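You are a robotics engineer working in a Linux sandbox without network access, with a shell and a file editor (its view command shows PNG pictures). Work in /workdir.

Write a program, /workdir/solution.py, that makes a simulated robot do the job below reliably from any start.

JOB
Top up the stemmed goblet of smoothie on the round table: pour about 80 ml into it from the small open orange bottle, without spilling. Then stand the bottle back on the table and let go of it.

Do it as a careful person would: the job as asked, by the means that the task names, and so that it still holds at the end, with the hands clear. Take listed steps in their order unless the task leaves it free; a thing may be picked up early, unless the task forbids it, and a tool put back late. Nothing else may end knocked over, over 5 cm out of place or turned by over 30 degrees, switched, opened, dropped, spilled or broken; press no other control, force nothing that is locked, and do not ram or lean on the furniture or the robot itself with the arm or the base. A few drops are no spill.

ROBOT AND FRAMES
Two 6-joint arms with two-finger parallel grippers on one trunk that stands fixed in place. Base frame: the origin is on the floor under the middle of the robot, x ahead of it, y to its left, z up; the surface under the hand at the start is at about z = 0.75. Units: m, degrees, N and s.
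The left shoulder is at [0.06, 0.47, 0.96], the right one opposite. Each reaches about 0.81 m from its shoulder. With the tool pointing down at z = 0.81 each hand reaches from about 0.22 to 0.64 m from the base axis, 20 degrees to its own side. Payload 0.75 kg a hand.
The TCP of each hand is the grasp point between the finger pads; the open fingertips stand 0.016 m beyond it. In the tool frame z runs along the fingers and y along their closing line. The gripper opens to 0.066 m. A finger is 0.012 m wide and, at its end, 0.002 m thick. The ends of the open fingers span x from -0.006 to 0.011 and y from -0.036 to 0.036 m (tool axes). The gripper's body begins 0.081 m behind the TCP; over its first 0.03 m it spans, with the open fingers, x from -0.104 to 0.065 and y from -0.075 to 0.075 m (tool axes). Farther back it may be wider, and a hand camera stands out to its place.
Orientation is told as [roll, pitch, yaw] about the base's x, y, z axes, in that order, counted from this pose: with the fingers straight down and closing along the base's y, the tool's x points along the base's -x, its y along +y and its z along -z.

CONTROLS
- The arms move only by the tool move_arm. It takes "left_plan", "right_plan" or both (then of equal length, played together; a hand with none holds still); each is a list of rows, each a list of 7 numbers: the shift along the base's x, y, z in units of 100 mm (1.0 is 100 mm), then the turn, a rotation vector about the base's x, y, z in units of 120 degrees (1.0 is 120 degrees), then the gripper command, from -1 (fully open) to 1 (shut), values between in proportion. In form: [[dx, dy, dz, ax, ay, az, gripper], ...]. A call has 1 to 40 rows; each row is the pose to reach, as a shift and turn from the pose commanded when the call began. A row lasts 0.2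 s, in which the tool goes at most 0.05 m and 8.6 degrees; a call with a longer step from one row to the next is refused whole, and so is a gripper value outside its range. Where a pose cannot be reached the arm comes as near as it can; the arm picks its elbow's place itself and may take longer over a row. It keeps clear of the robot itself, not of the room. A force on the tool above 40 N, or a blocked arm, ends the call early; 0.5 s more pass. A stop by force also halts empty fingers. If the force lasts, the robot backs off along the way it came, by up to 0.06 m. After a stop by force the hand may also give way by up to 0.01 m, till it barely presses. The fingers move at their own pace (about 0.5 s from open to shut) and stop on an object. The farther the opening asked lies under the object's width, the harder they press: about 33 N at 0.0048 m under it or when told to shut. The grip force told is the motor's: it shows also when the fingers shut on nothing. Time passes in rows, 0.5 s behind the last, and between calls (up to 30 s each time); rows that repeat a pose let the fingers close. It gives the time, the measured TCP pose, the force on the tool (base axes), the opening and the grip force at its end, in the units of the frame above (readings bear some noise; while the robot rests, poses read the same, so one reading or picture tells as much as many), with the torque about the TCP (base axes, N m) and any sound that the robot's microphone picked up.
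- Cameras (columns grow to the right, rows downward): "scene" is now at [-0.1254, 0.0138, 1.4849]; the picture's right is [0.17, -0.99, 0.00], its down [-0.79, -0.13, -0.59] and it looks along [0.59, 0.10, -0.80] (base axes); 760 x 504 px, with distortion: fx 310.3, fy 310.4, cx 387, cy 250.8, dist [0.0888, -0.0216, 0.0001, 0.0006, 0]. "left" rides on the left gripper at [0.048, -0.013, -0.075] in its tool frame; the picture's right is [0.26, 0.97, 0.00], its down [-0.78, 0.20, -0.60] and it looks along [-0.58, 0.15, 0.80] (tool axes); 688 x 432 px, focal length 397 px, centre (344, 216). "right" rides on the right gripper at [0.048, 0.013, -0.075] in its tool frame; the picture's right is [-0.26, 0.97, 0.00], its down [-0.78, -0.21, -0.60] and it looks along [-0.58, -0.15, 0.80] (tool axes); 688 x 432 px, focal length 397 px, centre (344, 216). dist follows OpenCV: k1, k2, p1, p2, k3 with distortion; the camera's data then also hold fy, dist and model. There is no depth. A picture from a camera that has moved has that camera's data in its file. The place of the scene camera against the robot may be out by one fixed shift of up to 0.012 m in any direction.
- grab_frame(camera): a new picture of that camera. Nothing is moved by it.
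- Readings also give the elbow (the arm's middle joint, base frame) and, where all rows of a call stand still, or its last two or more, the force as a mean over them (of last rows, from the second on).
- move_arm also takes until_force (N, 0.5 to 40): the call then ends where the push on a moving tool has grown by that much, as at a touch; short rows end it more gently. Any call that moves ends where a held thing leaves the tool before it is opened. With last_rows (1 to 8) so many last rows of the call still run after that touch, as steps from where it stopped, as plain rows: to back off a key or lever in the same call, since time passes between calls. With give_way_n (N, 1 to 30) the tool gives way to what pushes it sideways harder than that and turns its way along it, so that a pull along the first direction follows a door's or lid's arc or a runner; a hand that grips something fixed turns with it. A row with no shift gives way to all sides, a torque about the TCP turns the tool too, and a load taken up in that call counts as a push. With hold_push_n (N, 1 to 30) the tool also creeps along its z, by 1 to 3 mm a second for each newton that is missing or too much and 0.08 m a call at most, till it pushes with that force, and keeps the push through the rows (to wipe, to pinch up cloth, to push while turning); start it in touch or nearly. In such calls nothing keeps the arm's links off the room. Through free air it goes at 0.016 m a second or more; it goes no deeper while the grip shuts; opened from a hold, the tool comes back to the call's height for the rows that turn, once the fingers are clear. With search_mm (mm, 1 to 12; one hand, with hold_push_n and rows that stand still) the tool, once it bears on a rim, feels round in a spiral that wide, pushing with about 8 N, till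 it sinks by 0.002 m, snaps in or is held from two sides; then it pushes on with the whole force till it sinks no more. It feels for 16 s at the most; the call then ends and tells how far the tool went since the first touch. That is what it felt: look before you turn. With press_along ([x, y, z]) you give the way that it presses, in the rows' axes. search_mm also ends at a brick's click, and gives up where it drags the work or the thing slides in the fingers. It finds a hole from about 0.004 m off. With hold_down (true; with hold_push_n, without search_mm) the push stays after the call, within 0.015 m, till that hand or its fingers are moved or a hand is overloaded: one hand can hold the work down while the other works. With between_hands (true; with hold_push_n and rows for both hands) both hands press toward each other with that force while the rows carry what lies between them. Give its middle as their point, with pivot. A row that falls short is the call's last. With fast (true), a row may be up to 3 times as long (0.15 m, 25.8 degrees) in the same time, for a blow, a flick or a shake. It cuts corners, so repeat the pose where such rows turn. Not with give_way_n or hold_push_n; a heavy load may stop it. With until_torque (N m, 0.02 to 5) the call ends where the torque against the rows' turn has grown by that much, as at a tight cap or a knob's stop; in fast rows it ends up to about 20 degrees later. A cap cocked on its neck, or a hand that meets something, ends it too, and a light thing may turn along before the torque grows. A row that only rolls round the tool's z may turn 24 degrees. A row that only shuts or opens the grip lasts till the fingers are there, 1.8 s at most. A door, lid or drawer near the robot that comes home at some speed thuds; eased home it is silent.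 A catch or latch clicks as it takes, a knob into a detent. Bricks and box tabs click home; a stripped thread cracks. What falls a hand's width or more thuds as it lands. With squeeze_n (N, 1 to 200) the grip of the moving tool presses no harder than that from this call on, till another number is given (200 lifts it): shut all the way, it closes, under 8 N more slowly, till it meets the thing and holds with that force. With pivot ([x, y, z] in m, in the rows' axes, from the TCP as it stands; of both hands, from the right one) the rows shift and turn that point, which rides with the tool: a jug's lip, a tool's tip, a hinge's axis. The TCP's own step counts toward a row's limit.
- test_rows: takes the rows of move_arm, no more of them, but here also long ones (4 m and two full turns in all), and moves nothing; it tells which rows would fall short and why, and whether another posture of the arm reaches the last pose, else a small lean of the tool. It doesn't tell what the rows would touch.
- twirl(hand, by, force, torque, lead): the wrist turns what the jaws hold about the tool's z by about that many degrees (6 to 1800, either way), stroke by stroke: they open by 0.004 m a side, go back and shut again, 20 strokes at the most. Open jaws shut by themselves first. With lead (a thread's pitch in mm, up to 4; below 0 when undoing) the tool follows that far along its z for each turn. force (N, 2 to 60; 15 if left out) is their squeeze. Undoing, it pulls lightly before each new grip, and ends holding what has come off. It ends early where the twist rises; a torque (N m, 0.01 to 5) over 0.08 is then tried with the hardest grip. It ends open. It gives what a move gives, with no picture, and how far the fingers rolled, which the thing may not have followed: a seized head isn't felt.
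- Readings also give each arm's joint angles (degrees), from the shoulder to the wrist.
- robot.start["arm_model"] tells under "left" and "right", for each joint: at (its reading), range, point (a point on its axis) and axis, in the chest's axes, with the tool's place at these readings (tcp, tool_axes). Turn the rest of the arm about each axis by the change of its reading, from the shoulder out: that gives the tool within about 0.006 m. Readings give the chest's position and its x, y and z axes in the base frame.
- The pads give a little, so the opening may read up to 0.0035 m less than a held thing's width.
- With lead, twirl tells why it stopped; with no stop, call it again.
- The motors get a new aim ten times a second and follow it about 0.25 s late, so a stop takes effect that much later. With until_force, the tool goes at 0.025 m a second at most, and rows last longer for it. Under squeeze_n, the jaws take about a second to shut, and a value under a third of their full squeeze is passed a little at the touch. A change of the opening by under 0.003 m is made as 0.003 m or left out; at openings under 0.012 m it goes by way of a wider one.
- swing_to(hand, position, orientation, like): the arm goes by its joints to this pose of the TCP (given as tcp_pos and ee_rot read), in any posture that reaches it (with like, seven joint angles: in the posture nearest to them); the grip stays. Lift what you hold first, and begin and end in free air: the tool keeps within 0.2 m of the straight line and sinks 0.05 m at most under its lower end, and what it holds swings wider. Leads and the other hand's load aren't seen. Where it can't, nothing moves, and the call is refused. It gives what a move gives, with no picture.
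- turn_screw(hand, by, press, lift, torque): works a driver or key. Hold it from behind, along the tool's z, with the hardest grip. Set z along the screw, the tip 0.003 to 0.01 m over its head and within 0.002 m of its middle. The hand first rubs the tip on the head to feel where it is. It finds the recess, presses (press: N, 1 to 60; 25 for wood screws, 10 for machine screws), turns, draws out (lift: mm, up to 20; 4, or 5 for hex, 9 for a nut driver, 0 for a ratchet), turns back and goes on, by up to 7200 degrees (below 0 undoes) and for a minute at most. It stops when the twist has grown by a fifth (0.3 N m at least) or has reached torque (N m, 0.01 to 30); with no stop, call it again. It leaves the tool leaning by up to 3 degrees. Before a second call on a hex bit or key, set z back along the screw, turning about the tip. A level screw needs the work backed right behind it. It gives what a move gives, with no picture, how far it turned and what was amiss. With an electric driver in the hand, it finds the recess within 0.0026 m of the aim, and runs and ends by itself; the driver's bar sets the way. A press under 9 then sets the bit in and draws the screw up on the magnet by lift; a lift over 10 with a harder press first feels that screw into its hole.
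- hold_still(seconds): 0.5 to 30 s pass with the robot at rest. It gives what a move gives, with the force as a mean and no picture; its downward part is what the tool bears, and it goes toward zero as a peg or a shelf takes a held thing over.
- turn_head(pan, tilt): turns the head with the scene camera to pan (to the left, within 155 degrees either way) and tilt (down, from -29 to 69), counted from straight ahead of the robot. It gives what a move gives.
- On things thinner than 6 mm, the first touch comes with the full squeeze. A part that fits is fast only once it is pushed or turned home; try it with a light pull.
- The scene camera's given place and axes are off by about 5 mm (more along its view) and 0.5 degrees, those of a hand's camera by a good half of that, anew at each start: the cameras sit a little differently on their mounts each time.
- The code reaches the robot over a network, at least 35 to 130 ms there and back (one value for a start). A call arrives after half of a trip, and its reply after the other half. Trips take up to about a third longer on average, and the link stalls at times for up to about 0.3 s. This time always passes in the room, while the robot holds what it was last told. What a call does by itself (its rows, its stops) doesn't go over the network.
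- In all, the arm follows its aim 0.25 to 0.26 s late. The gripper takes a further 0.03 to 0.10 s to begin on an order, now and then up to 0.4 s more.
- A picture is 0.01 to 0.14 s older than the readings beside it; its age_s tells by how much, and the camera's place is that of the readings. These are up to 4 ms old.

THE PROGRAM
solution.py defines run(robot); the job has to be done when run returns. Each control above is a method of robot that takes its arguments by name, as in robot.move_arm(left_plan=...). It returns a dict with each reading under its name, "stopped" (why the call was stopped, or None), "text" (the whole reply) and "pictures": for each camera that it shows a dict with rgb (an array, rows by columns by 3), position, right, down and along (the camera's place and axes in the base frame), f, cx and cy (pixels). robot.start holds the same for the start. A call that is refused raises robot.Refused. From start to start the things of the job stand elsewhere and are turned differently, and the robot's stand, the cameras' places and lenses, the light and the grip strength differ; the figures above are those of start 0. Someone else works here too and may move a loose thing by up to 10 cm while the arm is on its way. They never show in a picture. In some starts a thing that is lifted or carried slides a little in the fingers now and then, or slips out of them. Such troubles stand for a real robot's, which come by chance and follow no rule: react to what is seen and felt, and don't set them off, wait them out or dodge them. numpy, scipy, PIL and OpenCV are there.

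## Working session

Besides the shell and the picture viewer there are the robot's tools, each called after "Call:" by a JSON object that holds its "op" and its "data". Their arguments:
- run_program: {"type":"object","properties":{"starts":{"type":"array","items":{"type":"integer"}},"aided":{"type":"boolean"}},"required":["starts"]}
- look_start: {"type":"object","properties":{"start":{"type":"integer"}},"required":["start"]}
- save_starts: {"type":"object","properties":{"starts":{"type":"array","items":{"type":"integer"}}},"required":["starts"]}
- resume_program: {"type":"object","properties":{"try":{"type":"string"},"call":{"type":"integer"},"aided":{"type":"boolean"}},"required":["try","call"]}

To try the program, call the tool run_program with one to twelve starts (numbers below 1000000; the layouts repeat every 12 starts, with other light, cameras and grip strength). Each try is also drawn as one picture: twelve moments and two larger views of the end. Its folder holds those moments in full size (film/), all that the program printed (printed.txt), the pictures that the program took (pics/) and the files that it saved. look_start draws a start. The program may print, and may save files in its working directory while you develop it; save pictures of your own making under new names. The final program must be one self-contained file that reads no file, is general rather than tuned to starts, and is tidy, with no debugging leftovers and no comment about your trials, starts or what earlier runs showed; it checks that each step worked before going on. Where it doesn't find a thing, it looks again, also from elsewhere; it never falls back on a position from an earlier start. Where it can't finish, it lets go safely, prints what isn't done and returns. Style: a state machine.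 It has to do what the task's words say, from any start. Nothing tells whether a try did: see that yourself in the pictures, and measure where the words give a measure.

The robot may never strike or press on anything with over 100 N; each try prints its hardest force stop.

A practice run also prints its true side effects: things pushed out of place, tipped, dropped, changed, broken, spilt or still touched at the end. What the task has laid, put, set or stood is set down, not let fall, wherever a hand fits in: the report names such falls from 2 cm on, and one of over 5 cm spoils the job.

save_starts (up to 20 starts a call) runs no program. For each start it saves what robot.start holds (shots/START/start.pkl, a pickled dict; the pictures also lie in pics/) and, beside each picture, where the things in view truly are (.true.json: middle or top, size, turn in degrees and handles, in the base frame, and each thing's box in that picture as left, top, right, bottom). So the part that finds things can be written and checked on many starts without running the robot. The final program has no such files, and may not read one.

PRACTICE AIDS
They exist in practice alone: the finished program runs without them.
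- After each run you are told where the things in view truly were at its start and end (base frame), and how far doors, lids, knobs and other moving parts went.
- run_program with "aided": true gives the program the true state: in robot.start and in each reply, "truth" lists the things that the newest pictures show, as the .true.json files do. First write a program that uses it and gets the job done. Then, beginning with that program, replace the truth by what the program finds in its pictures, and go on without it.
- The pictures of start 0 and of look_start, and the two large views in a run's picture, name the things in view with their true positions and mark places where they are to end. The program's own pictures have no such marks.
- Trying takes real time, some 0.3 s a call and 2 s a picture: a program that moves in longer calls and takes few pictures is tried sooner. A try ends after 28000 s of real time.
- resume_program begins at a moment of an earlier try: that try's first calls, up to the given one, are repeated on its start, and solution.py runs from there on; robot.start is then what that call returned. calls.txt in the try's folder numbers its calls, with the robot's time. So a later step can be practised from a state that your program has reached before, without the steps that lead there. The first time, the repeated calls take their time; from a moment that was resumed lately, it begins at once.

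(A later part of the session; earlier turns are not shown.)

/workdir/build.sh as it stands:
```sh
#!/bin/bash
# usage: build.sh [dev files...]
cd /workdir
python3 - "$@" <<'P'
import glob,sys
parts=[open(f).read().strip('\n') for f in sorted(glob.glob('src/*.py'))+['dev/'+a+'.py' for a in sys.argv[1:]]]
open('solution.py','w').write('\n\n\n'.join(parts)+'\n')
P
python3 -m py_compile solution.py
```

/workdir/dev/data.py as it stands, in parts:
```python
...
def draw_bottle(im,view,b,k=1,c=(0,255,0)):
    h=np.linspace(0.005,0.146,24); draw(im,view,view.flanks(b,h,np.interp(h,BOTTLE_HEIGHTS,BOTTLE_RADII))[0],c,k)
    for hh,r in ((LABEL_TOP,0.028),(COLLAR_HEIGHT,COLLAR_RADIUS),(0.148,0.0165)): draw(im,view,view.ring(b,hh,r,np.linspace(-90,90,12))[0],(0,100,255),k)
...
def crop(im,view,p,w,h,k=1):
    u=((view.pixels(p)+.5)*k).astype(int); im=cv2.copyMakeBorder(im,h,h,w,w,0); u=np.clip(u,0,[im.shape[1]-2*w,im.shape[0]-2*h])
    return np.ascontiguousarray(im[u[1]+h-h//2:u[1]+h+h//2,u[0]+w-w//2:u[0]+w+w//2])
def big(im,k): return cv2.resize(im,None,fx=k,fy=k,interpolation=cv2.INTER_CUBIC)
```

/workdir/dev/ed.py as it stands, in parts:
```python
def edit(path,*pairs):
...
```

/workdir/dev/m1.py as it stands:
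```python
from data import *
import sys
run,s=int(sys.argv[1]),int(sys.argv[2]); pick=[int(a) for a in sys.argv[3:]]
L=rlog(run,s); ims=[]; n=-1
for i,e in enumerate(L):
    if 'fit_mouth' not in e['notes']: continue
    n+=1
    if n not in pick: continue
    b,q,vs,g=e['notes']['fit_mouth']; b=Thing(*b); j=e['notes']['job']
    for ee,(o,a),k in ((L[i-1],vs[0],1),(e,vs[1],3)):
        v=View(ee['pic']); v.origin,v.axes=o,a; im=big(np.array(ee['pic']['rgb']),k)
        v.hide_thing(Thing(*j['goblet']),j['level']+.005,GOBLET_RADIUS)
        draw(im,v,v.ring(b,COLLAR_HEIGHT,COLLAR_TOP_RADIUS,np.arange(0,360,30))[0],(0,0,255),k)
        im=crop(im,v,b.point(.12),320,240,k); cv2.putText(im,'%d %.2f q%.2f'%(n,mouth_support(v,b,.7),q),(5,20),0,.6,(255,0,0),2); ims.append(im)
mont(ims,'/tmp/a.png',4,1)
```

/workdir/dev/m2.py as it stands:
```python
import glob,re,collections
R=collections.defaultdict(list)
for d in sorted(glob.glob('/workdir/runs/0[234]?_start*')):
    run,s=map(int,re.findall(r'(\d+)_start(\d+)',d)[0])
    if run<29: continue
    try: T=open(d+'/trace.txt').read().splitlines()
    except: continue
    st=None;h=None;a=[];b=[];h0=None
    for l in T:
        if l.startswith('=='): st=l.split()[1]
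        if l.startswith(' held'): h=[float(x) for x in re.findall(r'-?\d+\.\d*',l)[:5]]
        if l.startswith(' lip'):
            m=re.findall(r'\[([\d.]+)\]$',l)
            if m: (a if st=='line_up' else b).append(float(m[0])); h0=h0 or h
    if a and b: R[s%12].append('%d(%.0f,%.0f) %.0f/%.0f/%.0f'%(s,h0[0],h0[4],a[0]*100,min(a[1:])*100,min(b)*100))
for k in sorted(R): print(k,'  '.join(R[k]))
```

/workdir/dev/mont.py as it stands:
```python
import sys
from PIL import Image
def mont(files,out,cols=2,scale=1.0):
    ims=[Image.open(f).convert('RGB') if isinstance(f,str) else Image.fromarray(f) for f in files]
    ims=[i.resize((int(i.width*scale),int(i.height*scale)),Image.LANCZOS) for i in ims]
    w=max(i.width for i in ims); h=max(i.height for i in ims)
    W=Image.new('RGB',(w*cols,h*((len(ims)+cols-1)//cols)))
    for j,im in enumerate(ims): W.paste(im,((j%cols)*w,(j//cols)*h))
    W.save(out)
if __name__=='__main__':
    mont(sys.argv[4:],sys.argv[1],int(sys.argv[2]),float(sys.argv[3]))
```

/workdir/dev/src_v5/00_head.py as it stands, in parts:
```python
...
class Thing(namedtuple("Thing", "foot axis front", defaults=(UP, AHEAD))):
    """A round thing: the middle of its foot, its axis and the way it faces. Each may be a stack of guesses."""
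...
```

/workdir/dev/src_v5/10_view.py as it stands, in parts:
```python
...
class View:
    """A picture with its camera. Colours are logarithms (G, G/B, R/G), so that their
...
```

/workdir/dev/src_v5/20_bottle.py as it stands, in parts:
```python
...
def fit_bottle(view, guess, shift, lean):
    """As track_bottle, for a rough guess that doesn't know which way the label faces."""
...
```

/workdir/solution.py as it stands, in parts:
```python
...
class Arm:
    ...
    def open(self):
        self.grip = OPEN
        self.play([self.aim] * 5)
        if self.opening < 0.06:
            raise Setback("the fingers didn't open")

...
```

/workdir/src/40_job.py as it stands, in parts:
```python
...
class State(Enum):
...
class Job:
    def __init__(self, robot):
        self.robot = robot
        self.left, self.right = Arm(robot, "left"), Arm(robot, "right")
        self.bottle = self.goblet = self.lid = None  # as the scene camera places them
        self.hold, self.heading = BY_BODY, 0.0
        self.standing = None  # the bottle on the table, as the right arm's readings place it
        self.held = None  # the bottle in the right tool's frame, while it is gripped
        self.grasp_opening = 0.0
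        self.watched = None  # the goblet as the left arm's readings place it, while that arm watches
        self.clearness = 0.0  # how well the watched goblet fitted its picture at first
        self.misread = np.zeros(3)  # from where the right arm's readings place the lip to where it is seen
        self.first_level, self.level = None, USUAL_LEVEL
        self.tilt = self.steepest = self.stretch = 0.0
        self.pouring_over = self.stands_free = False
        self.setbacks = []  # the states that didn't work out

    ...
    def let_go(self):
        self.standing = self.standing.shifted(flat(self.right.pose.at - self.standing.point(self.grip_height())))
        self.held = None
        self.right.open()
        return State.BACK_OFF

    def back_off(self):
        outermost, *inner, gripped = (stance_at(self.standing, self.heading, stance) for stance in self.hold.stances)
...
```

Call:
{"op": "run_program", "data": {"starts": [61,72,73,75,76,77,80,83,85,87,88,92]}}

```text
start 61: the program ran to its end; ended at 303 s after 256 calls; force stops 0; side effects: none; picture: runs/042_start61/film.png
truly, at the start (base frame, m): smoothie bottle middle [0.346, 0.039, 0.824], turned 55.0 degrees; goblet middle [0.655, -0.119, 0.837], turned 84.0 degrees; lid middle [0.38, 0.23, 0.757], turned -90.0 degrees
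truly, at the end (base frame, m): smoothie bottle middle [0.342, 0.049, 0.824], turned 54.0 degrees; goblet middle [0.655, -0.119, 0.837], turned 84.0 degrees; lid middle [0.38, 0.23, 0.757], turned -90.0 degrees; placemat middle [0.751, 0.47, 0.752], its own corners [[0.515, 0.639, 0.753], [0.509, 0.323, 0.755], [0.972, 0.311, 0.756], [0.978, 0.627, 0.751]], 100% lying open
LIFT: the bottle isn't in the hand
POUR: the bottle's mouth isn't seen
Poured about 81 ml.

start 72: the program ran to its end; ended at 196 s after 174 calls; force stops 0; side effects: none; picture: runs/042_start72/film.png
truly, at the start (base frame, m): smoothie bottle middle [0.277, 0.074, 0.824], turned 114.0 degrees; goblet middle [0.457, -0.046, 0.838], turned 37.0 degrees; lid middle [0.28, 0.28, 0.757], turned -90.0 degrees
truly, at the end (base frame, m): smoothie bottle middle [0.28, 0.078, 0.824], turned 114.0 degrees; goblet middle [0.457, -0.046, 0.838], turned 37.0 degrees; placemat middle [0.651, 0.521, 0.752], its own corners [[0.415, 0.689, 0.753], [0.409, 0.373, 0.755], [0.872, 0.362, 0.756], [0.878, 0.677, 0.751]], 100% lying open; lid middle [0.28, 0.28, 0.757], turned -90.0 degrees
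Poured about 77 ml.

start 73: the program ran to its end; ended at 196 s after 179 calls; force stops 0; side effects: none; picture: runs/042_start73/film.png
truly, at the start (base frame, m): smoothie bottle middle [0.346, 0.039, 0.824], turned 55.0 degrees; goblet middle [0.655, -0.119, 0.837], turned 84.0 degrees; lid middle [0.38, 0.23, 0.757], turned -90.0 degrees
truly, at the end (base frame, m): smoothie bottle middle [0.351, 0.046, 0.824], turned 55.0 degrees; goblet middle [0.655, -0.119, 0.837], turned 84.0 degrees; lid middle [0.38, 0.23, 0.757], turned -90.0 degrees; placemat middle [0.751, 0.47, 0.752], its own corners [[0.515, 0.639, 0.753], [0.509, 0.323, 0.755], [0.972, 0.311, 0.756], [0.978, 0.627, 0.751]], 100% lying open
Poured about 81 ml.

start 75: the program ran to its end; ended at 214 s after 198 calls; force stops 0; side effects: none; picture: runs/042_start75/film.png
truly, at the start (base frame, m): smoothie bottle middle [0.351, -0.075, 0.824], turned 43.0 degrees; goblet middle [0.654, -0.142, 0.837], turned 84.0 degrees
truly, at the end (base frame, m): smoothie bottle middle [0.35, -0.072, 0.824], turned 43.0 degrees; goblet middle [0.654, -0.142, 0.837], turned 84.0 degrees; placemat middle [0.651, 0.42, 0.752], its own corners [[0.415, 0.589, 0.753], [0.409, 0.273, 0.755], [0.872, 0.261, 0.756], [0.878, 0.577, 0.751]], 100% lying open; lid middle [0.28, 0.18, 0.757], turned -90.0 degrees
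Poured about 84 ml.

start 76: the program ran to its end; ended at 203 s after 176 calls; force stops 0; side effects: none; picture: runs/042_start76/film.png
truly, at the start (base frame, m): smoothie bottle middle [0.345, 0.03, 0.824], turned -98.0 degrees; goblet middle [0.687, -0.172, 0.837], turned -106.0 degrees; lid middle [0.33, 0.18, 0.757], turned -90.0 degrees
truly, at the end (base frame, m): smoothie bottle middle [0.351, 0.036, 0.824], turned -98.0 degrees; goblet middle [0.687, -0.172, 0.837], turned -106.0 degrees; placemat middle [0.701, 0.421, 0.752], its own corners [[0.465, 0.589, 0.753], [0.459, 0.273, 0.755], [0.922, 0.262, 0.756], [0.928, 0.577, 0.751]], 100% lying open; lid middle [0.33, 0.18, 0.757], turned -90.0 degrees
Poured about 82 ml.

start 77: the program ran to its end; ended at 199 s after 182 calls; force stops 0; side effects: none; picture: runs/042_start77/film.png
truly, at the start (base frame, m): smoothie bottle middle [0.261, -0.064, 0.824], turned -139.0 degrees; goblet middle [0.516, -0.091, 0.837], turned 155.0 degrees; lid middle [0.28, 0.18, 0.757], turned -90.0 degrees
truly, at the end (base frame, m): smoothie bottle middle [0.264, -0.058, 0.824], turned -139.0 degrees; goblet middle [0.516, -0.091, 0.837], turned 155.0 degrees; placemat middle [0.651, 0.42, 0.752], its own corners [[0.415, 0.589, 0.753], [0.409, 0.273, 0.755], [0.872, 0.261, 0.756], [0.878, 0.577, 0.751]], 100% lying open
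Poured about 75 ml.

start 80: the program ran to its end; ended at 271 s after 228 calls; force stops 0; side effects: none; picture: runs/042_start80/film.png
truly, at the start (base frame, m): smoothie bottle middle [0.217, 0.135, 0.824], turned -8.0 degrees; goblet middle [0.591, 0.029, 0.837], turned -74.0 degrees; lid middle [0.28, 0.28, 0.757], turned -90.0 degrees
truly, at the end (base frame, m): smoothie bottle middle [0.262, 0.142, 0.824], turned -11.0 degrees; goblet middle [0.591, 0.029, 0.837], turned -74.0 degrees; placemat middle [0.651, 0.521, 0.752], its own corners [[0.415, 0.689, 0.753], [0.409, 0.373, 0.755], [0.872, 0.362, 0.756], [0.878, 0.677, 0.751]], 100% lying open; lid middle [0.28, 0.28, 0.757], turned -90.0 degrees
Poured about 80 ml.

start 83: the program ran to its end; ended at 199 s after 172 calls; force stops 0; side effects: none; picture: runs/042_start83/film.png
truly, at the start (base frame, m): smoothie bottle middle [0.328, -0.039, 0.824], turned -19.0 degrees; goblet middle [0.491, -0.102, 0.837], turned -152.0 degrees; lid middle [0.28, 0.23, 0.757], turned -90.0 degrees
truly, at the end (base frame, m): smoothie bottle middle [0.331, -0.031, 0.824], turned -19.0 degrees; goblet middle [0.491, -0.102, 0.837], turned -152.0 degrees; placemat middle [0.651, 0.471, 0.752], its own corners [[0.415, 0.639, 0.753], [0.409, 0.323, 0.755], [0.872, 0.312, 0.756], [0.878, 0.627, 0.751]], 100% lying open; lid middle [0.28, 0.23, 0.757], turned -90.0 degrees
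Poured about 79 ml.

start 85: the program ran to its end; ended at 266 s after 211 calls; force stops 0; side effects: none; picture: runs/042_start85/film.png
truly, at the start (base frame, m): smoothie bottle middle [0.346, 0.039, 0.824], turned 55.0 degrees; goblet middle [0.655, -0.119, 0.837], turned 84.0 degrees; lid middle [0.38, 0.23, 0.757], turned -90.0 degrees
truly, at the end (base frame, m): smoothie bottle middle [0.353, 0.052, 0.824], turned 53.0 degrees; goblet middle [0.655, -0.119, 0.837], turned 84.0 degrees; lid middle [0.38, 0.23, 0.757], turned -90.0 degrees; placemat middle [0.751, 0.47, 0.752], its own corners [[0.515, 0.639, 0.753], [0.509, 0.323, 0.755], [0.972, 0.311, 0.756], [0.978, 0.627, 0.751]], 100% lying open
LIFT: the bottle isn't in the hand
Poured about 79 ml.

start 87: the program ran to its end; ended at 212 s after 198 calls; force stops 0; side effects: none; picture: runs/042_start87/film.png
truly, at the start (base frame, m): smoothie bottle middle [0.351, -0.075, 0.824], turned 43.0 degrees; goblet middle [0.654, -0.142, 0.837], turned 84.0 degrees
truly, at the end (base frame, m): smoothie bottle middle [0.353, -0.068, 0.824], turned 44.0 degrees; goblet middle [0.654, -0.142, 0.837], turned 84.0 degrees; placemat middle [0.651, 0.421, 0.752], its own corners [[0.415, 0.589, 0.753], [0.409, 0.273, 0.755], [0.872, 0.262, 0.756], [0.878, 0.577, 0.751]], 100% lying open; lid middle [0.28, 0.18, 0.757], turned -90.0 degrees
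Poured about 81 ml.

start 88: the program ran to its end; ended at 219 s after 190 calls; force stops 0; side effects: none; picture: runs/042_start88/film.png
truly, at the start (base frame, m): smoothie bottle middle [0.345, 0.03, 0.824], turned -98.0 degrees; goblet middle [0.687, -0.172, 0.837], turned -106.0 degrees; lid middle [0.33, 0.18, 0.757], turned -90.0 degrees
truly, at the end (base frame, m): smoothie bottle middle [0.345, 0.029, 0.824], turned -98.0 degrees; goblet middle [0.687, -0.172, 0.837], turned -106.0 degrees; placemat middle [0.701, 0.42, 0.752], its own corners [[0.465, 0.589, 0.753], [0.459, 0.273, 0.755], [0.922, 0.261, 0.756], [0.928, 0.577, 0.751]], 100% lying open; lid middle [0.33, 0.18, 0.757], turned -90.0 degrees
Poured about 77 ml.

start 92: the program ran to its end; ended at 277 s after 231 calls; force stops 0; side effects: none; picture: runs/042_start92/film.png
truly, at the start (base frame, m): smoothie bottle middle [0.217, 0.135, 0.824], turned -8.0 degrees; goblet middle [0.591, 0.029, 0.837], turned -74.0 degrees; lid middle [0.28, 0.28, 0.757], turned -90.0 degrees
truly, at the end (base frame, m): smoothie bottle middle [0.263, 0.149, 0.824], turned -12.0 degrees; goblet middle [0.591, 0.029, 0.837], turned -74.0 degrees; placemat middle [0.651, 0.521, 0.752], its own corners [[0.415, 0.689, 0.753], [0.409, 0.373, 0.755], [0.872, 0.362, 0.756], [0.878, 0.677, 0.751]], 100% lying open; lid middle [0.28, 0.28, 0.757], turned -90.0 degrees
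Poured about 83 ml.
```

```bash
cd /workdir/dev; sed -i 's/if run<29/if run<int(__import__("sys").argv[1])/' m2.py; python3 m2.py 42; sed -n '/== watch/,/== bring/p' ../runs/042_start61/trace.txt | cut -c1-120 | head -36; for s in 61 85; do grep -B4 -A3 "== recover" ../runs/042_start$s/trace.txt | head -8| cut -c1-100; done;  grep -B9 -A3 "== recover" ../runs/041_start66/trace.txt | cut -c1-100
```

```text
0 72(-1,-14) 33/31/29
1 61(-2,-15) 21/19/16  73(-4,-13) 26/30/29  85(-6,-15) 29/30/28
3 75(-6,-14) 26/35/30  87(-2,-14) 28/40/29
4 76(-1,-14) 30/33/27  88(-2,-14) 31/32/29
5 77(-2,-13) 32/35/29
8 80(-2,-15) 33/41/26  92(-3,-13) 33/41/27
11 83(-4,-14) 30/31/31
== watch 122.8
 q [0.48, 0.48, 0.42] 89.9
== line_up 134.6
 held [-1.5 -0.9 -1.7] [  0.1 -14.6] [0.36] 0.0492 
 lip t 140.9 tilt 45.0 45.7 ml -0.9 seen [-96.2  62.3  55.8] true  mis [ 7.  19.2  3.8] [0.21]
 held [-1.5 -0.9 -1.7] [  0.1 -14.6] [0.34] 0.0482 
 lip t 146.2 tilt 45.0 45.8 ml 0.0 seen [-57.2  28.2  51. ] true  mis [ 6.3 26.9  0.9] [0.29]
 held [ 1.9 -1.8 -6.2] [ -0.4 -14.1] [0.36] 0.0479 
 lip t 151.5 tilt 45.0 44.9 ml -0.4 seen [-22.2  12.5  51.4] true  mis [ 4.6 26.5 -0.1] [0.23]
 held [ 1.9 -1.8 -6.2] [ -0.4 -14.1] [0.36] 0.0479 
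 lip t 154.6 tilt 45.0 44.7 ml 0.0 seen [-23.4   9.3  62.6] true  mis [ 4.2 25.  -0.4] [0.19]
== pour 154.6
 held [ 1.9 -1.8 -6.2] [ -0.4 -14.1] [0.36] 0.0479 
 lip t 157.4 tilt 49.0 48.1 ml 0.0 seen [-19.6   7.7  61.9] true  mis [ 3.9 25.  -0.4] [0.17]
 lip t 157.4 tilt 49.0 48.1 ml 0.4 seen [-19.6   7.7  61.9] true  mis [ 3.9 25.  -0.4] [0.16]
== recover 157.4
== carry 173.5
 held [ 6.  -0.4 -7.2] [  1.4 -21.2] [0.41] 0.0479 
== watch 174.7
 q [0.49, 0.48, 0.42] 90.0
== line_up 186.4
 held [ 5.8 -1.  -6.4] [ -0.  -18.3] [0.38] 0.0479 
 lip t 192.4 tilt 45.0 46.1 ml 0.0 seen [-94.5  51.2  91.6] true  mis [ 4.8 10.8  1.4] [0.25]
 held [ 5.8 -1.  -6.4] [ -0.  -18.3] [0.38] 0.0479 
 lip t 197.6 tilt 45.0 46.3 ml 0.0 seen [-38.4  30.   76.6] true  mis [23.7 14.3  0.6] [0.3]
 held [ 5.8 -1.  -6.4] [ -0.  -18.3] [0.38] 0.0479 
 lip t 201.1 tilt 45.0 46.2 ml 0.4 seen [-34.1  11.7  77.8] true  mis [ 9.9 13.4  0.9] [0.3]
 held [ 5.8 -1.  -6.4] [ -0.  -18.3] [0.38] 0.0479 
 lip t 204.0 tilt 45.0 45.6 ml 0.4 seen [-25.4  11.   77.6] true  mis [ 8.1 13.2  1.5] [0.33]
== pour 204.0
 held [ 5.8 -1.  -6.4] [ -0.  -18.3] [0.38] 0.0479 
 lip t 206.8 tilt 49.0 49.3 ml 0.9 seen [-18.8  10.5  71.7] true  mis [ 6.1 15.6  2.3] [0.27]
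 held [ 5.8 -1.  -6.4] [ -0.  -18.3] [0.39] 0.0479 
 lip t 209.4 tilt 53.0 53.2 ml 1.3 seen [-13.4   9.4  72.9] true  mis [ 5.8 17.2  3.4] [0.25]
 held [ 5.8 -1.  -6.4] [ -0.  -18.3] [0.39] 0.0479 
 lip t 211.9 tilt 57.0 57.5 ml 0.9 seen [-10.8   4.9  71.7] true  mis [ 4.1 16.2  3.2] [0.27]
== lift 37.2
 held [-1.8 -0.8  2.1] [  0.9 -15.1] [0.39] 0.0508 
 held [-1.8 -0.8  2.1] [  0.9 -15.1] [0.39] 0.0508 
 held [-1.8 -0.8  2.1] [  0.9 -15.1] [] 0.0528 
== recover 43.4
== lower 44.4
 held [28.  -2.2 12.6] [  1.4 -23.5] [0.33] 0.0498 
== set_down 44.4
 stand [338.1  44.5 799.3] [4.1 2.6] tool [-0.  -0.3 -2. ] [0.41] 
 stand [339.9  48.9 802.3] [4.3 2.9] tool [-3.5 -0.2  0.5] [0.38] 
== lift 38.7
 held [-3.5 -0.2  0.5] [  0.1 -13.5] [] 0.0524 
== recover 41.4
== lower 42.6
 held [ 1.  -1.9  0.8] [ -1.  -19.9] [0.35] 0.0497 
== set_down 42.6
 stand [382.5   6.3 806.8] [0.7 0.4] tool [-6.9 -2.3 26.4] [0.45] 
 stand [380.    3.7 804.5] [1.6 1.6] tool [ 3.5  1.1 -3.3] [0.41] 
 stand [383.    5.8 807.5] [1.6 1.4] tool [-0.3 -0.4 -1.4] [0.39] 
== lift 35.6
 held [-0.3 -0.4 -1.4] [ -0.5 -12.2] [0.39] 0.0491 
 held [-0.3 -0.4 -1.4] [ -0.5 -12.2] [0.39] 0.0491 
 held [-0.3 -0.4 -1.4] [ -0.5 -12.2] [0.39] 0.0491 
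 held [-0.3 -0.4 -1.4] [ -0.5 -12.2] [0.39] 0.0491 
 held [-0.3 -0.4 -1.4] [ -0.5 -12.2] [] 0.0516 
== recover 45.4
== lower 46.5
 held [48.1 -0.   9.1] [ -0.5 -12.2] [0.48] 0.0414 
== set_down 46.5
```

```bash
cd /workdir/dev; python3 m1.py 42 61 0 2 3 4 9 11
```

```text
(no output)
```

View /tmp/a.png

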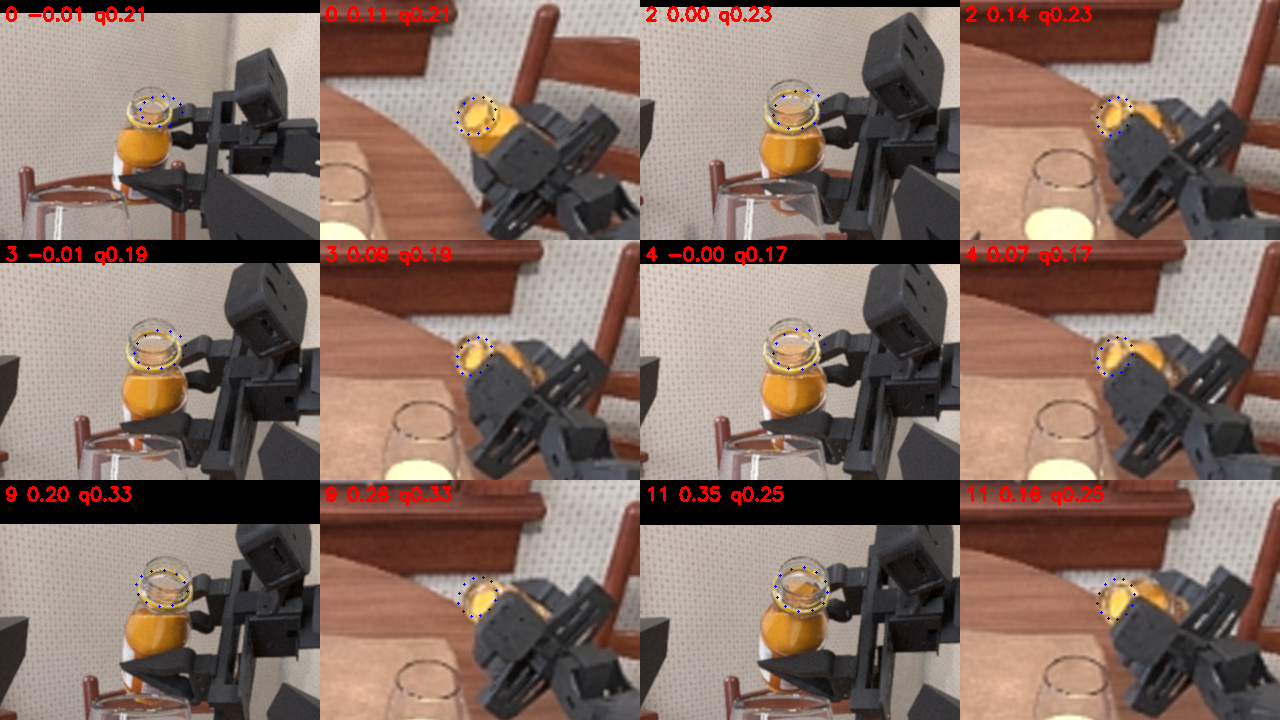

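```bash
cd /workdir/dev; cat > /tmp/e.py <<'E'
from ed import edit
p='/workdir/src/40_job.py'
edit(p,
("""        self.held = None
        self.right.open()
        return State.WITHDRAW
""","""        self.right.open()
        self.held = None
        return State.WITHDRAW
"""))
E
PYTHONPATH=. python3 /tmp/e.py; cd ..; ./build.sh; python3 dev/lint.py; rm -rf dev/src_v5; cp -r src dev/src_v5; grep -nE "open\(|pickle|truth|print\(|import |start[0-9 ]" solution.py; wc -l solution.py; sed -n '/def see_held(/,/def fit_to_pour/p;/def recover/,$p' solution.py
```

```text
unused def __init__
unused def __init__
unused def __init__
8:import warnings
9:from collections import namedtuple
10:from enum import Enum
12:import cv2
13:import numpy as np
14:from scipy.spatial.transform import Rotation
337:    start = view.origin - bottle.foot
719:        start = self.braced(target)
733:    def open(self):
805:                print(f"{state.name}: {trouble}")
814:        print(f"Poured about {self.poured():.0f} ml.")
816:            print(f"Not done: the goblet should have got {AMOUNT:.0f} ml.")
818:            print("Not done: the bottle wasn't seen standing free on the table.")
1183:        self.right.open()
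1210:            self.right.open()
1225:        print("The bottle has slipped out of the hand.")
1226:        self.right.open()
1232 solution.py
    def see_held(self):
        """Check the grip, and follow the bottle if it has slid in the fingers."""
        self.check_grip()
        if self.hold is BY_NECK:
            return
        view = self.right.look()
        view.relate_to(self.right.pose)
        bottle, quality = track_held(view, self.held)
        narrowed = max(self.grasp_opening - self.right.opening, 0)
        risen = -bottle.foot @ bottle.axis < self.grip_height() - 0.012
        past_label = quality < 0.25 + 7 * narrowed + 0.07 * risen  # either of these makes a poor fit suspect
        if past_label:  # there, the opening tells how far up the fingers are
            height = np.interp(narrowed, [0.0, 0.002, 0.01, 0.022], [0.094, 0.099, 0.11, 0.13])
            guess = self.held.shifted((self.grip_height() - height) * self.held.axis)
            bottle, quality = track_neck(view, guess)
            leans_into_hand = quality > 0.35 and bottle.point(COLLAR_HEIGHT)[2] < -0.02
            self.held = bottle if leans_into_hand else guess
        elif np.linalg.norm(bottle.point(BOTTLE_TOP) - self.held.point(BOTTLE_TOP)) > 0.004:
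            self.held = bottle

    def fit_to_pour(self, margin=0.0):
    def recover(self):
        """Get clear after a setback, and take the job up again from a state that is known."""
        failed = self.setbacks[-1]
        self.pouring_over |= len(self.setbacks) >= MOST_SETBACKS
        if failed in (State.PREPARE, State.SURVEY, State.WITHDRAW):
            return State.END if self.pouring_over else State.PREPARE
        if failed in (State.REACH, State.BACK_OFF):
            return State.WITHDRAW
        if failed in (State.GRASP, State.LET_GO):
            self.right.open()
            return State.BACK_OFF
        if failed is State.SET_DOWN:
            return State.LET_GO
        self.right_bottle()
        self.right.wait(0.5)  # for a second reading of the grip
        if failed in (State.LIFT, State.LOWER):
            if self.gripping():
                return State.LOWER if self.hold is BY_BODY else State.SET_DOWN
            if self.clearance() < 0.12:
                return State.LET_GO
        self.leave_goblet()
        if self.gripping():
            grip_will_do = self.fit_to_pour(0.003) and self.setbacks[-2:] != [failed, failed]
            return State.CARRY if grip_will_do and not self.pouring_over else State.BRING_BACK
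        print("The bottle has slipped out of the hand.")
        self.right.open()
        self.held = None
        return State.WITHDRAW


def run(robot):
    Job(robot).run()
```

Call:
{"op": "run_program", "data": {"starts": [96,97,98,99,100,101,102,103,104,105,106,107]}}

```text
start 96: the program ran to its end; ended at 344 s after 273 calls; force stops 0; side effects: none; picture: runs/043_start96/film.png
truly, at the start (base frame, m): smoothie bottle middle [0.277, 0.074, 0.824], turned 114.0 degrees; goblet middle [0.457, -0.046, 0.838], turned 37.0 degrees; lid middle [0.28, 0.28, 0.757], turned -90.0 degrees
truly, at the end (base frame, m): smoothie bottle middle [0.28, 0.079, 0.824], turned 116.0 degrees; goblet middle [0.457, -0.046, 0.838], turned 37.0 degrees; placemat middle [0.651, 0.52, 0.752], its own corners [[0.415, 0.689, 0.753], [0.409, 0.373, 0.755], [0.872, 0.361, 0.756], [0.878, 0.677, 0.751]], 100% lying open; lid middle [0.28, 0.28, 0.757], turned -90.0 degrees
LINE_UP: the bottle has slid too far in the fingers
Poured about 85 ml.

start 97: the program ran to its end; ended at 207 s after 175 calls; force stops 0; side effects: none; picture: runs/043_start97/film.png
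truly, at the start (base frame, m): smoothie bottle middle [0.346, 0.039, 0.824], turned 55.0 degrees; goblet middle [0.655, -0.119, 0.837], turned 84.0 degrees; lid middle [0.38, 0.23, 0.757], turned -90.0 degrees
truly, at the end (base frame, m): smoothie bottle middle [0.337, 0.036, 0.824], turned 59.0 degrees; goblet middle [0.655, -0.119, 0.837], turned 84.0 degrees; lid middle [0.38, 0.23, 0.757], turned -90.0 degrees; placemat middle [0.751, 0.47, 0.752], its own corners [[0.515, 0.639, 0.753], [0.509, 0.323, 0.755], [0.972, 0.311, 0.756], [0.978, 0.627, 0.751]], 100% lying open
Poured about 76 ml.

start 98: the program ran to its end; ended at 389 s after 219 calls; force stops 0; side effects: none; picture: runs/043_start98/film.png
truly, at the start (base frame, m): smoothie bottle middle [0.312, -0.076, 0.824], turned -94.0 degrees; goblet middle [0.526, -0.167, 0.837], turned 176.0 degrees
truly, at the end (base frame, m): smoothie bottle middle [0.314, -0.09, 0.825], turned -106.0 degrees; goblet middle [0.526, -0.167, 0.837], turned 176.0 degrees; placemat middle [0.651, 0.42, 0.752], its own corners [[0.415, 0.589, 0.753], [0.409, 0.273, 0.755], [0.872, 0.261, 0.756], [0.878, 0.577, 0.751]], 100% lying open
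LIFT: the bottle isn't in the hand
SURVEY: the bottle and the goblet aren't both seen standing
SURVEY: the bottle and the goblet aren't both seen standing
SURVEY: the bottle and the goblet aren't both seen standing
SURVEY: the bottle and the goblet aren't both seen standing
SURVEY: the bottle and the goblet aren't both seen standing
SURVEY: the bottle and the goblet aren't both seen standing
SURVEY: the bottle and the goblet aren't both seen standing
SURVEY: the bottle and the goblet aren't both seen standing
SURVEY: the bottle and the goblet aren't both seen standing
Poured about 0 ml.
Not done: the goblet should have got 80 ml.
Not done: the bottle wasn't seen standing free on the table.

start 99: the program ran to its end; ended at 216 s after 197 calls; force stops 0; side effects: none; picture: runs/043_start99/film.png
truly, at the start (base frame, m): smoothie bottle middle [0.351, -0.075, 0.824], turned 43.0 degrees; goblet middle [0.654, -0.142, 0.837], turned 84.0 degrees
truly, at the end (base frame, m): smoothie bottle middle [0.346, -0.08, 0.824], turned 44.0 degrees; goblet middle [0.654, -0.142, 0.837], turned 84.0 degrees; placemat middle [0.651, 0.421, 0.752], its own corners [[0.415, 0.589, 0.753], [0.409, 0.273, 0.755], [0.872, 0.262, 0.756], [0.878, 0.577, 0.751]], 100% lying open; lid middle [0.28, 0.18, 0.757], turned -90.0 degrees
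Poured about 88 ml.

start 100: the program ran to its end; ended at 238 s after 205 calls; force stops 0; side effects: none; picture: runs/043_start100/film.png
truly, at the start (base frame, m): smoothie bottle middle [0.345, 0.03, 0.824], turned -98.0 degrees; goblet middle [0.687, -0.172, 0.837], turned -106.0 degrees; lid middle [0.33, 0.18, 0.757], turned -90.0 degrees
truly, at the end (base frame, m): smoothie bottle middle [0.347, 0.031, 0.824], turned -92.0 degrees; goblet middle [0.687, -0.172, 0.837], turned -106.0 degrees; placemat middle [0.701, 0.42, 0.752], its own corners [[0.465, 0.589, 0.753], [0.459, 0.273, 0.755], [0.922, 0.261, 0.756], [0.928, 0.577, 0.751]], 100% lying open; lid middle [0.33, 0.18, 0.757], turned -90.0 degrees
LINE_UP: the bottle's mouth isn't seen
Poured about 86 ml.

start 101: the program ran to its end; ended at 208 s after 174 calls; force stops 0; side effects: none; picture: runs/043_start101/film.png
truly, at the start (base frame, m): smoothie bottle middle [0.261, -0.064, 0.824], turned -139.0 degrees; goblet middle [0.516, -0.091, 0.837], turned 155.0 degrees; lid middle [0.28, 0.18, 0.757], turned -90.0 degrees
truly, at the end (base frame, m): smoothie bottle middle [0.261, -0.062, 0.824], turned -139.0 degrees; goblet middle [0.516, -0.091, 0.837], turned 155.0 degrees; placemat middle [0.651, 0.42, 0.752], its own corners [[0.415, 0.589, 0.753], [0.409, 0.273, 0.755], [0.872, 0.261, 0.756], [0.878, 0.577, 0.751]], 100% lying open
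Poured about 75 ml.

start 102: the program ran to its end; ended at 206 s after 182 calls; force stops 0; side effects: none; picture: runs/043_start102/film.png
truly, at the start (base frame, m): smoothie bottle middle [0.384, 0.001, 0.824], turned 26.0 degrees; goblet middle [0.667, -0.091, 0.837], turned 66.0 degrees; lid middle [0.38, 0.23, 0.757], turned -90.0 degrees
truly, at the end (base frame, m): smoothie bottle middle [0.389, 0.007, 0.824], turned 24.0 degrees; goblet middle [0.667, -0.091, 0.837], turned 66.0 degrees; lid middle [0.38, 0.23, 0.757], turned -90.0 degrees; placemat middle [0.751, 0.471, 0.752], its own corners [[0.515, 0.639, 0.753], [0.509, 0.323, 0.755], [0.972, 0.312, 0.756], [0.978, 0.627, 0.751]], 100% lying open
Poured about 80 ml.

start 103: the program ran to its end; ended at 195 s after 183 calls; force stops 0; side effects: none; picture: runs/043_start103/film.png
truly, at the start (base frame, m): smoothie bottle middle [0.326, -0.051, 0.824], turned -112.0 degrees; goblet middle [0.566, 0.024, 0.838], turned 36.0 degrees; lid middle [0.28, 0.23, 0.757], turned -90.0 degrees
truly, at the end (base frame, m): smoothie bottle middle [0.328, -0.049, 0.824], turned -112.0 degrees; goblet middle [0.566, 0.024, 0.838], turned 36.0 degrees; placemat middle [0.651, 0.47, 0.752], its own corners [[0.415, 0.639, 0.753], [0.409, 0.323, 0.755], [0.872, 0.311, 0.756], [0.878, 0.627, 0.751]], 100% lying open; lid middle [0.28, 0.23, 0.757], turned -90.0 degrees
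Poured about 89 ml.

start 104: the program ran to its end; ended at 477 s after 382 calls; force stops 0; side effects: none; picture: runs/043_start104/film.png
truly, at the start (base frame, m): smoothie bottle middle [0.217, 0.135, 0.824], turned -8.0 degrees; goblet middle [0.591, 0.029, 0.837], turned -74.0 degrees; lid middle [0.28, 0.28, 0.757], turned -90.0 degrees
truly, at the end (base frame, m): smoothie bottle middle [0.262, 0.145, 0.824], turned -27.0 degrees; goblet middle [0.591, 0.029, 0.837], turned -74.0 degrees; placemat middle [0.651, 0.521, 0.752], its own corners [[0.415, 0.689, 0.753], [0.409, 0.373, 0.755], [0.872, 0.362, 0.756], [0.878, 0.677, 0.751]], 100% lying open; lid middle [0.28, 0.28, 0.757], turned -90.0 degrees
LIFT: the bottle isn't in the hand
LIFT: the bottle isn't in the hand
LIFT: the bottle isn't in the hand
LIFT: the bottle isn't in the hand
Poured about 78 ml.

start 105: the program ran to its end; ended at 261 s after 217 calls; force stops 0; side effects: none; picture: runs/043_start105/film.png
truly, at the start (base frame, m): smoothie bottle middle [0.412, -0.03, 0.824], turned 164.0 degrees; goblet middle [0.604, -0.041, 0.837], turned 12.0 degrees; lid middle [0.38, 0.18, 0.757], turned -90.0 degrees
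truly, at the end (base frame, m): smoothie bottle middle [0.413, -0.027, 0.824], turned 162.0 degrees; goblet middle [0.604, -0.041, 0.837], turned 12.0 degrees; placemat middle [0.751, 0.42, 0.752], its own corners [[0.515, 0.589, 0.753], [0.509, 0.273, 0.755], [0.972, 0.261, 0.756], [0.978, 0.577, 0.751]], 100% lying open; lid middle [0.38, 0.18, 0.757], turned -90.0 degrees
LIFT: the bottle isn't in the hand
Poured about 87 ml.

start 106: the program ran to its end; ended at 188 s after 183 calls; force stops 0; side effects: none; picture: runs/043_start106/film.png
truly, at the start (base frame, m): smoothie bottle middle [0.406, 0.0, 0.824], turned -131.0 degrees; goblet middle [0.569, 0.04, 0.838], turned -142.0 degrees; lid middle [0.38, 0.28, 0.757], turned -90.0 degrees
truly, at the end (base frame, m): smoothie bottle middle [0.408, 0.004, 0.824], turned -131.0 degrees; goblet middle [0.569, 0.04, 0.838], turned -142.0 degrees; lid middle [0.38, 0.28, 0.757], turned -90.0 degrees; placemat middle [0.751, 0.521, 0.752], its own corners [[0.515, 0.689, 0.753], [0.509, 0.373, 0.755], [0.972, 0.362, 0.756], [0.978, 0.677, 0.751]], 100% lying open
Poured about 79 ml.

start 107: the program ran to its end; ended at 202 s after 178 calls; force stops 0; side effects: none; picture: runs/043_start107/film.png
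truly, at the start (base frame, m): smoothie bottle middle [0.328, -0.039, 0.824], turned -19.0 degrees; goblet middle [0.491, -0.102, 0.837], turned -152.0 degrees; lid middle [0.28, 0.23, 0.757], turned -90.0 degrees
truly, at the end (base frame, m): smoothie bottle middle [0.333, -0.031, 0.824], turned -19.0 degrees; goblet middle [0.491, -0.102, 0.837], turned -152.0 degrees; placemat middle [0.651, 0.471, 0.752], its own corners [[0.415, 0.639, 0.753], [0.409, 0.323, 0.755], [0.872, 0.312, 0.756], [0.878, 0.627, 0.751]], 100% lying open; lid middle [0.28, 0.23, 0.757], turned -90.0 degrees
Poured about 77 ml.
```

```bash
cd /workdir/runs/043_start98; ls pics | head -60 | tr '\n' ' '; cat pics/$(ls pics | grep json | sed -n 5p) | head -c 700; echo; sed -n 25,50p calls.txt | cut -c1-100
```

```text
000_left.json 000_left.png 000_right.json 000_right.png 000_scene.json 000_scene.png 005_right.json 005_right.png 007_scene.json 007_scene.png 009_scene.json 009_scene.png 011_scene.json 011_scene.png 012_right.json 012_right.png 016_right.json 016_right.png 018_right.json 018_right.png 021_right.json 021_right.png 023_right.json 023_right.png 027_right.json 027_right.png 029_right.json 029_right.png 031_right.json 031_right.png 034_right.json 034_right.png 037_right.json 037_right.png 048_right.json 048_right.png 053_scene.json 053_scene.png 055_scene.json 055_scene.png 057_scene.json 057_scene.png 059_left.json 059_left.png 066_left.json 066_left.png 075_right.json 075_right.png 077_scene.json 077_scene.png 079_scene.json 079_scene.png 081_scene.json 081_scene.png 083_left.json 083_left.png 090_left.json 090_left.png 099_right.json 099_right.png {"position": [-0.1178, -0.0, 1.4934], "right": [-0.0008, -1.0, 0.0], "down": [-0.7423, 0.0006, -0.6701], "along": [0.6701, -0.0005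, -0.7423], "f": 358.0, "cx": 387.0, "cy": 250.8, "fy": 358.2, "dist": [0.0888, -0.0216, 0.0001, 0.0006, 0], "model": "radial", "age_s": 0.105}
25 37.7 s grab_frame
26 39.4 s move_arm
27 39.5 s grab_frame
28 41.2 s move_arm
29 41.2 s grab_frame
30 43.0 s move_arm
31 44.1 s hold_still
32 44.1 s grab_frame
33 46.3 s move_arm
34 47.1 s move_arm
35 47.9 s move_arm
36 48.7 s move_arm
37 50.5 s move_arm
38 51.8 s move_arm
39 53.2 s move_arm
40 54.9 s move_arm
41 55.0 s grab_frame
42 60.5 s move_arm
43 64.1 s move_arm
44 65.1 s turn_head
45 65.2 s grab_frame
46 68.0 s turn_head
47 68.0 s grab_frame
48 70.6 s turn_head
49 70.6 s grab_frame
50 75.5 s move_arm
```

View /workdir/runs/043_start98/film.png

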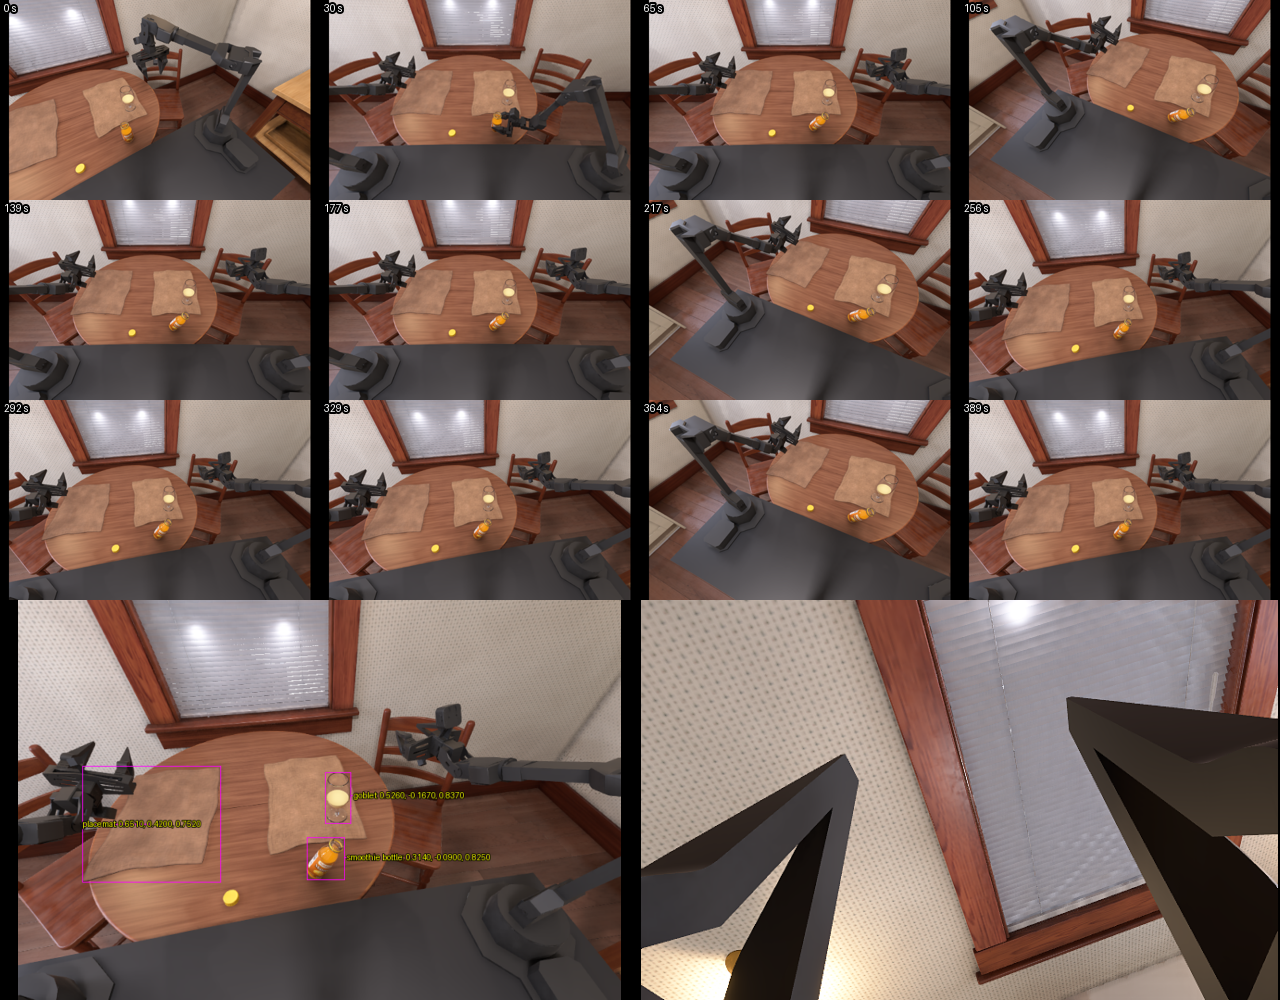

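```bash
cd /workdir/dev; cat > m3.py <<'E'
from data import *
import json
def pic(run,s,name):
    d=f'/workdir/runs/{run:03d}_start{s}/pics/{name}'; p=json.load(open(d+'.json')); p['rgb']=cv2.imread(d+'.png')[...,::-1].copy(); return p
if __name__=='__main__':
    ims=[]
    for n in ('012_right','027_right','034_right','037_right','048_right'):
        p=pic(43,98,n); v=View(p); im=p['rgb']
        if n[:3] in('012','048'):
            b,q=fit_bottle(v,Thing(np.array([.312,-.076,.75])),[.065,.065,.035],30.); print(n,b.foot,np.degrees(b.axis),q); draw_bottle(im,v,b)
            b,q=fit_bottle(v,Thing(np.array([.312,-.076,.75])),[.065,.065,.035],12.); print(n,b.foot,np.degrees(b.axis),q)
        ims.append(cv2.resize(im,(412,260)))
    p=pic(43,98,'053_scene'); v=View(p); ims.append(crop(big(p['rgb'],3),v,np.array([.314,-.09,.825]),412,260,3))
    mont(ims,'/tmp/a.png',3,1)
E
python3 m3.py
```

```text
012_right [ 0.3 -0.1  0.8] [ 1.9 -1.3 57.3] 0.535574993615777
012_right [ 0.3 -0.1  0.8] [ 1.9 -1.2 57.3] 0.5356330961566664
048_right [ 0.3 -0.   0.8] [  1.4 -28.2  49.8] 0.47750517852549523
048_right [ 0.3 -0.   0.8] [  4.3 -19.6  53.7] 0.4154425519921825
```

View /tmp/a.png

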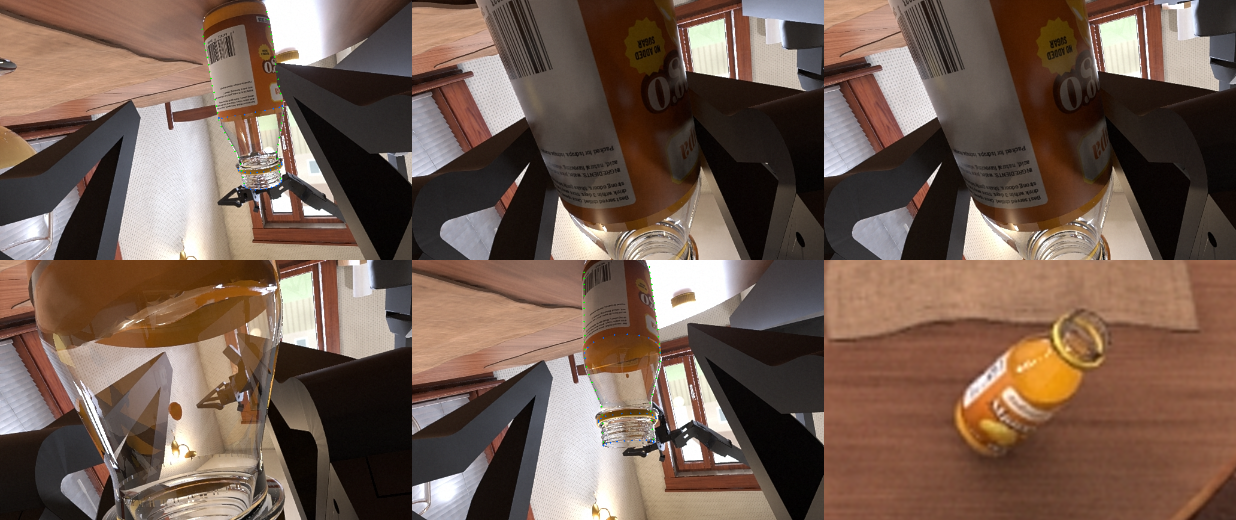

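```bash
cd /workdir; cp solution.py dev/final_candidate_043.py; cat > dev/peek.py <<'E'
def run(robot):
    s=robot.start
    print({k:v for k,v in s.items() if k.startswith('right')})
    r=robot.grab_frame(camera='right'); print([t for t in r['truth'] if 'bottle' in t['name']])
    import pickle; pickle.dump((s,r),open('peek.pkl','wb'))
E
./build.sh peek
```

```text
(no output)
```

Call:
{"op": "resume_program", "data": {"try": "043_start98", "call": 31, "aided": true}}

```text
start 98: the program ran to its end; ended at 44 s after 1 calls; force stops 0; side effects: bottle mango is still touched; picture: runs/044_start98/film.png
truly, at the start (base frame, m): smoothie bottle middle [0.312, -0.076, 0.824], turned -94.0 degrees; goblet middle [0.526, -0.167, 0.837], turned 176.0 degrees
truly, at the end (base frame, m): smoothie bottle middle [0.31, -0.09, 0.825], turned -102.0 degrees; goblet middle [0.526, -0.167, 0.837], turned 176.0 degrees; lid middle [0.28, 0.18, 0.757], turned -90.0 degrees; placemat middle [0.645, -0.086, 0.752], its own corners [[0.401, 0.072, 0.752], [0.41, -0.244, 0.752], [0.873, -0.235, 0.753], [0.864, 0.081, 0.752]], 100% lying open; placemat middle [0.651, 0.42, 0.752], its own corners [[0.415, 0.589, 0.753], [0.409, 0.273, 0.755], [0.872, 0.261, 0.756], [0.878, 0.577, 0.751]], 100% lying open
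{'right_tcp_pos': [0.2992, -0.0596, 0.8694], 'right_ee_rot': [12.6, -77.8, 65.4], 'right_force': [2.0, 3.4, -3.9], 'right_mean force': [3.99, 5.04, -7.83], 'right_ft_torque': [0.0, 0.04, -0.1], 'right_opening': 0.0328, 'right_finger_force': 26.0, 'right_joint angles': [47.7, 28.9, 0.0, 131.8, -34.4, -61.7, 13.7], 'right_elbow': [0.1931, -0.3239, 1.1941]}
[{'name': 'smoothie bottle', 'centre': [0.31, -0.09, 0.825], 'size': [0.056, 0.056, 0.148], 'yaw': -102.0, 'tilt': 28, 'foot_top_z': [0.746, 0.904]}]
```

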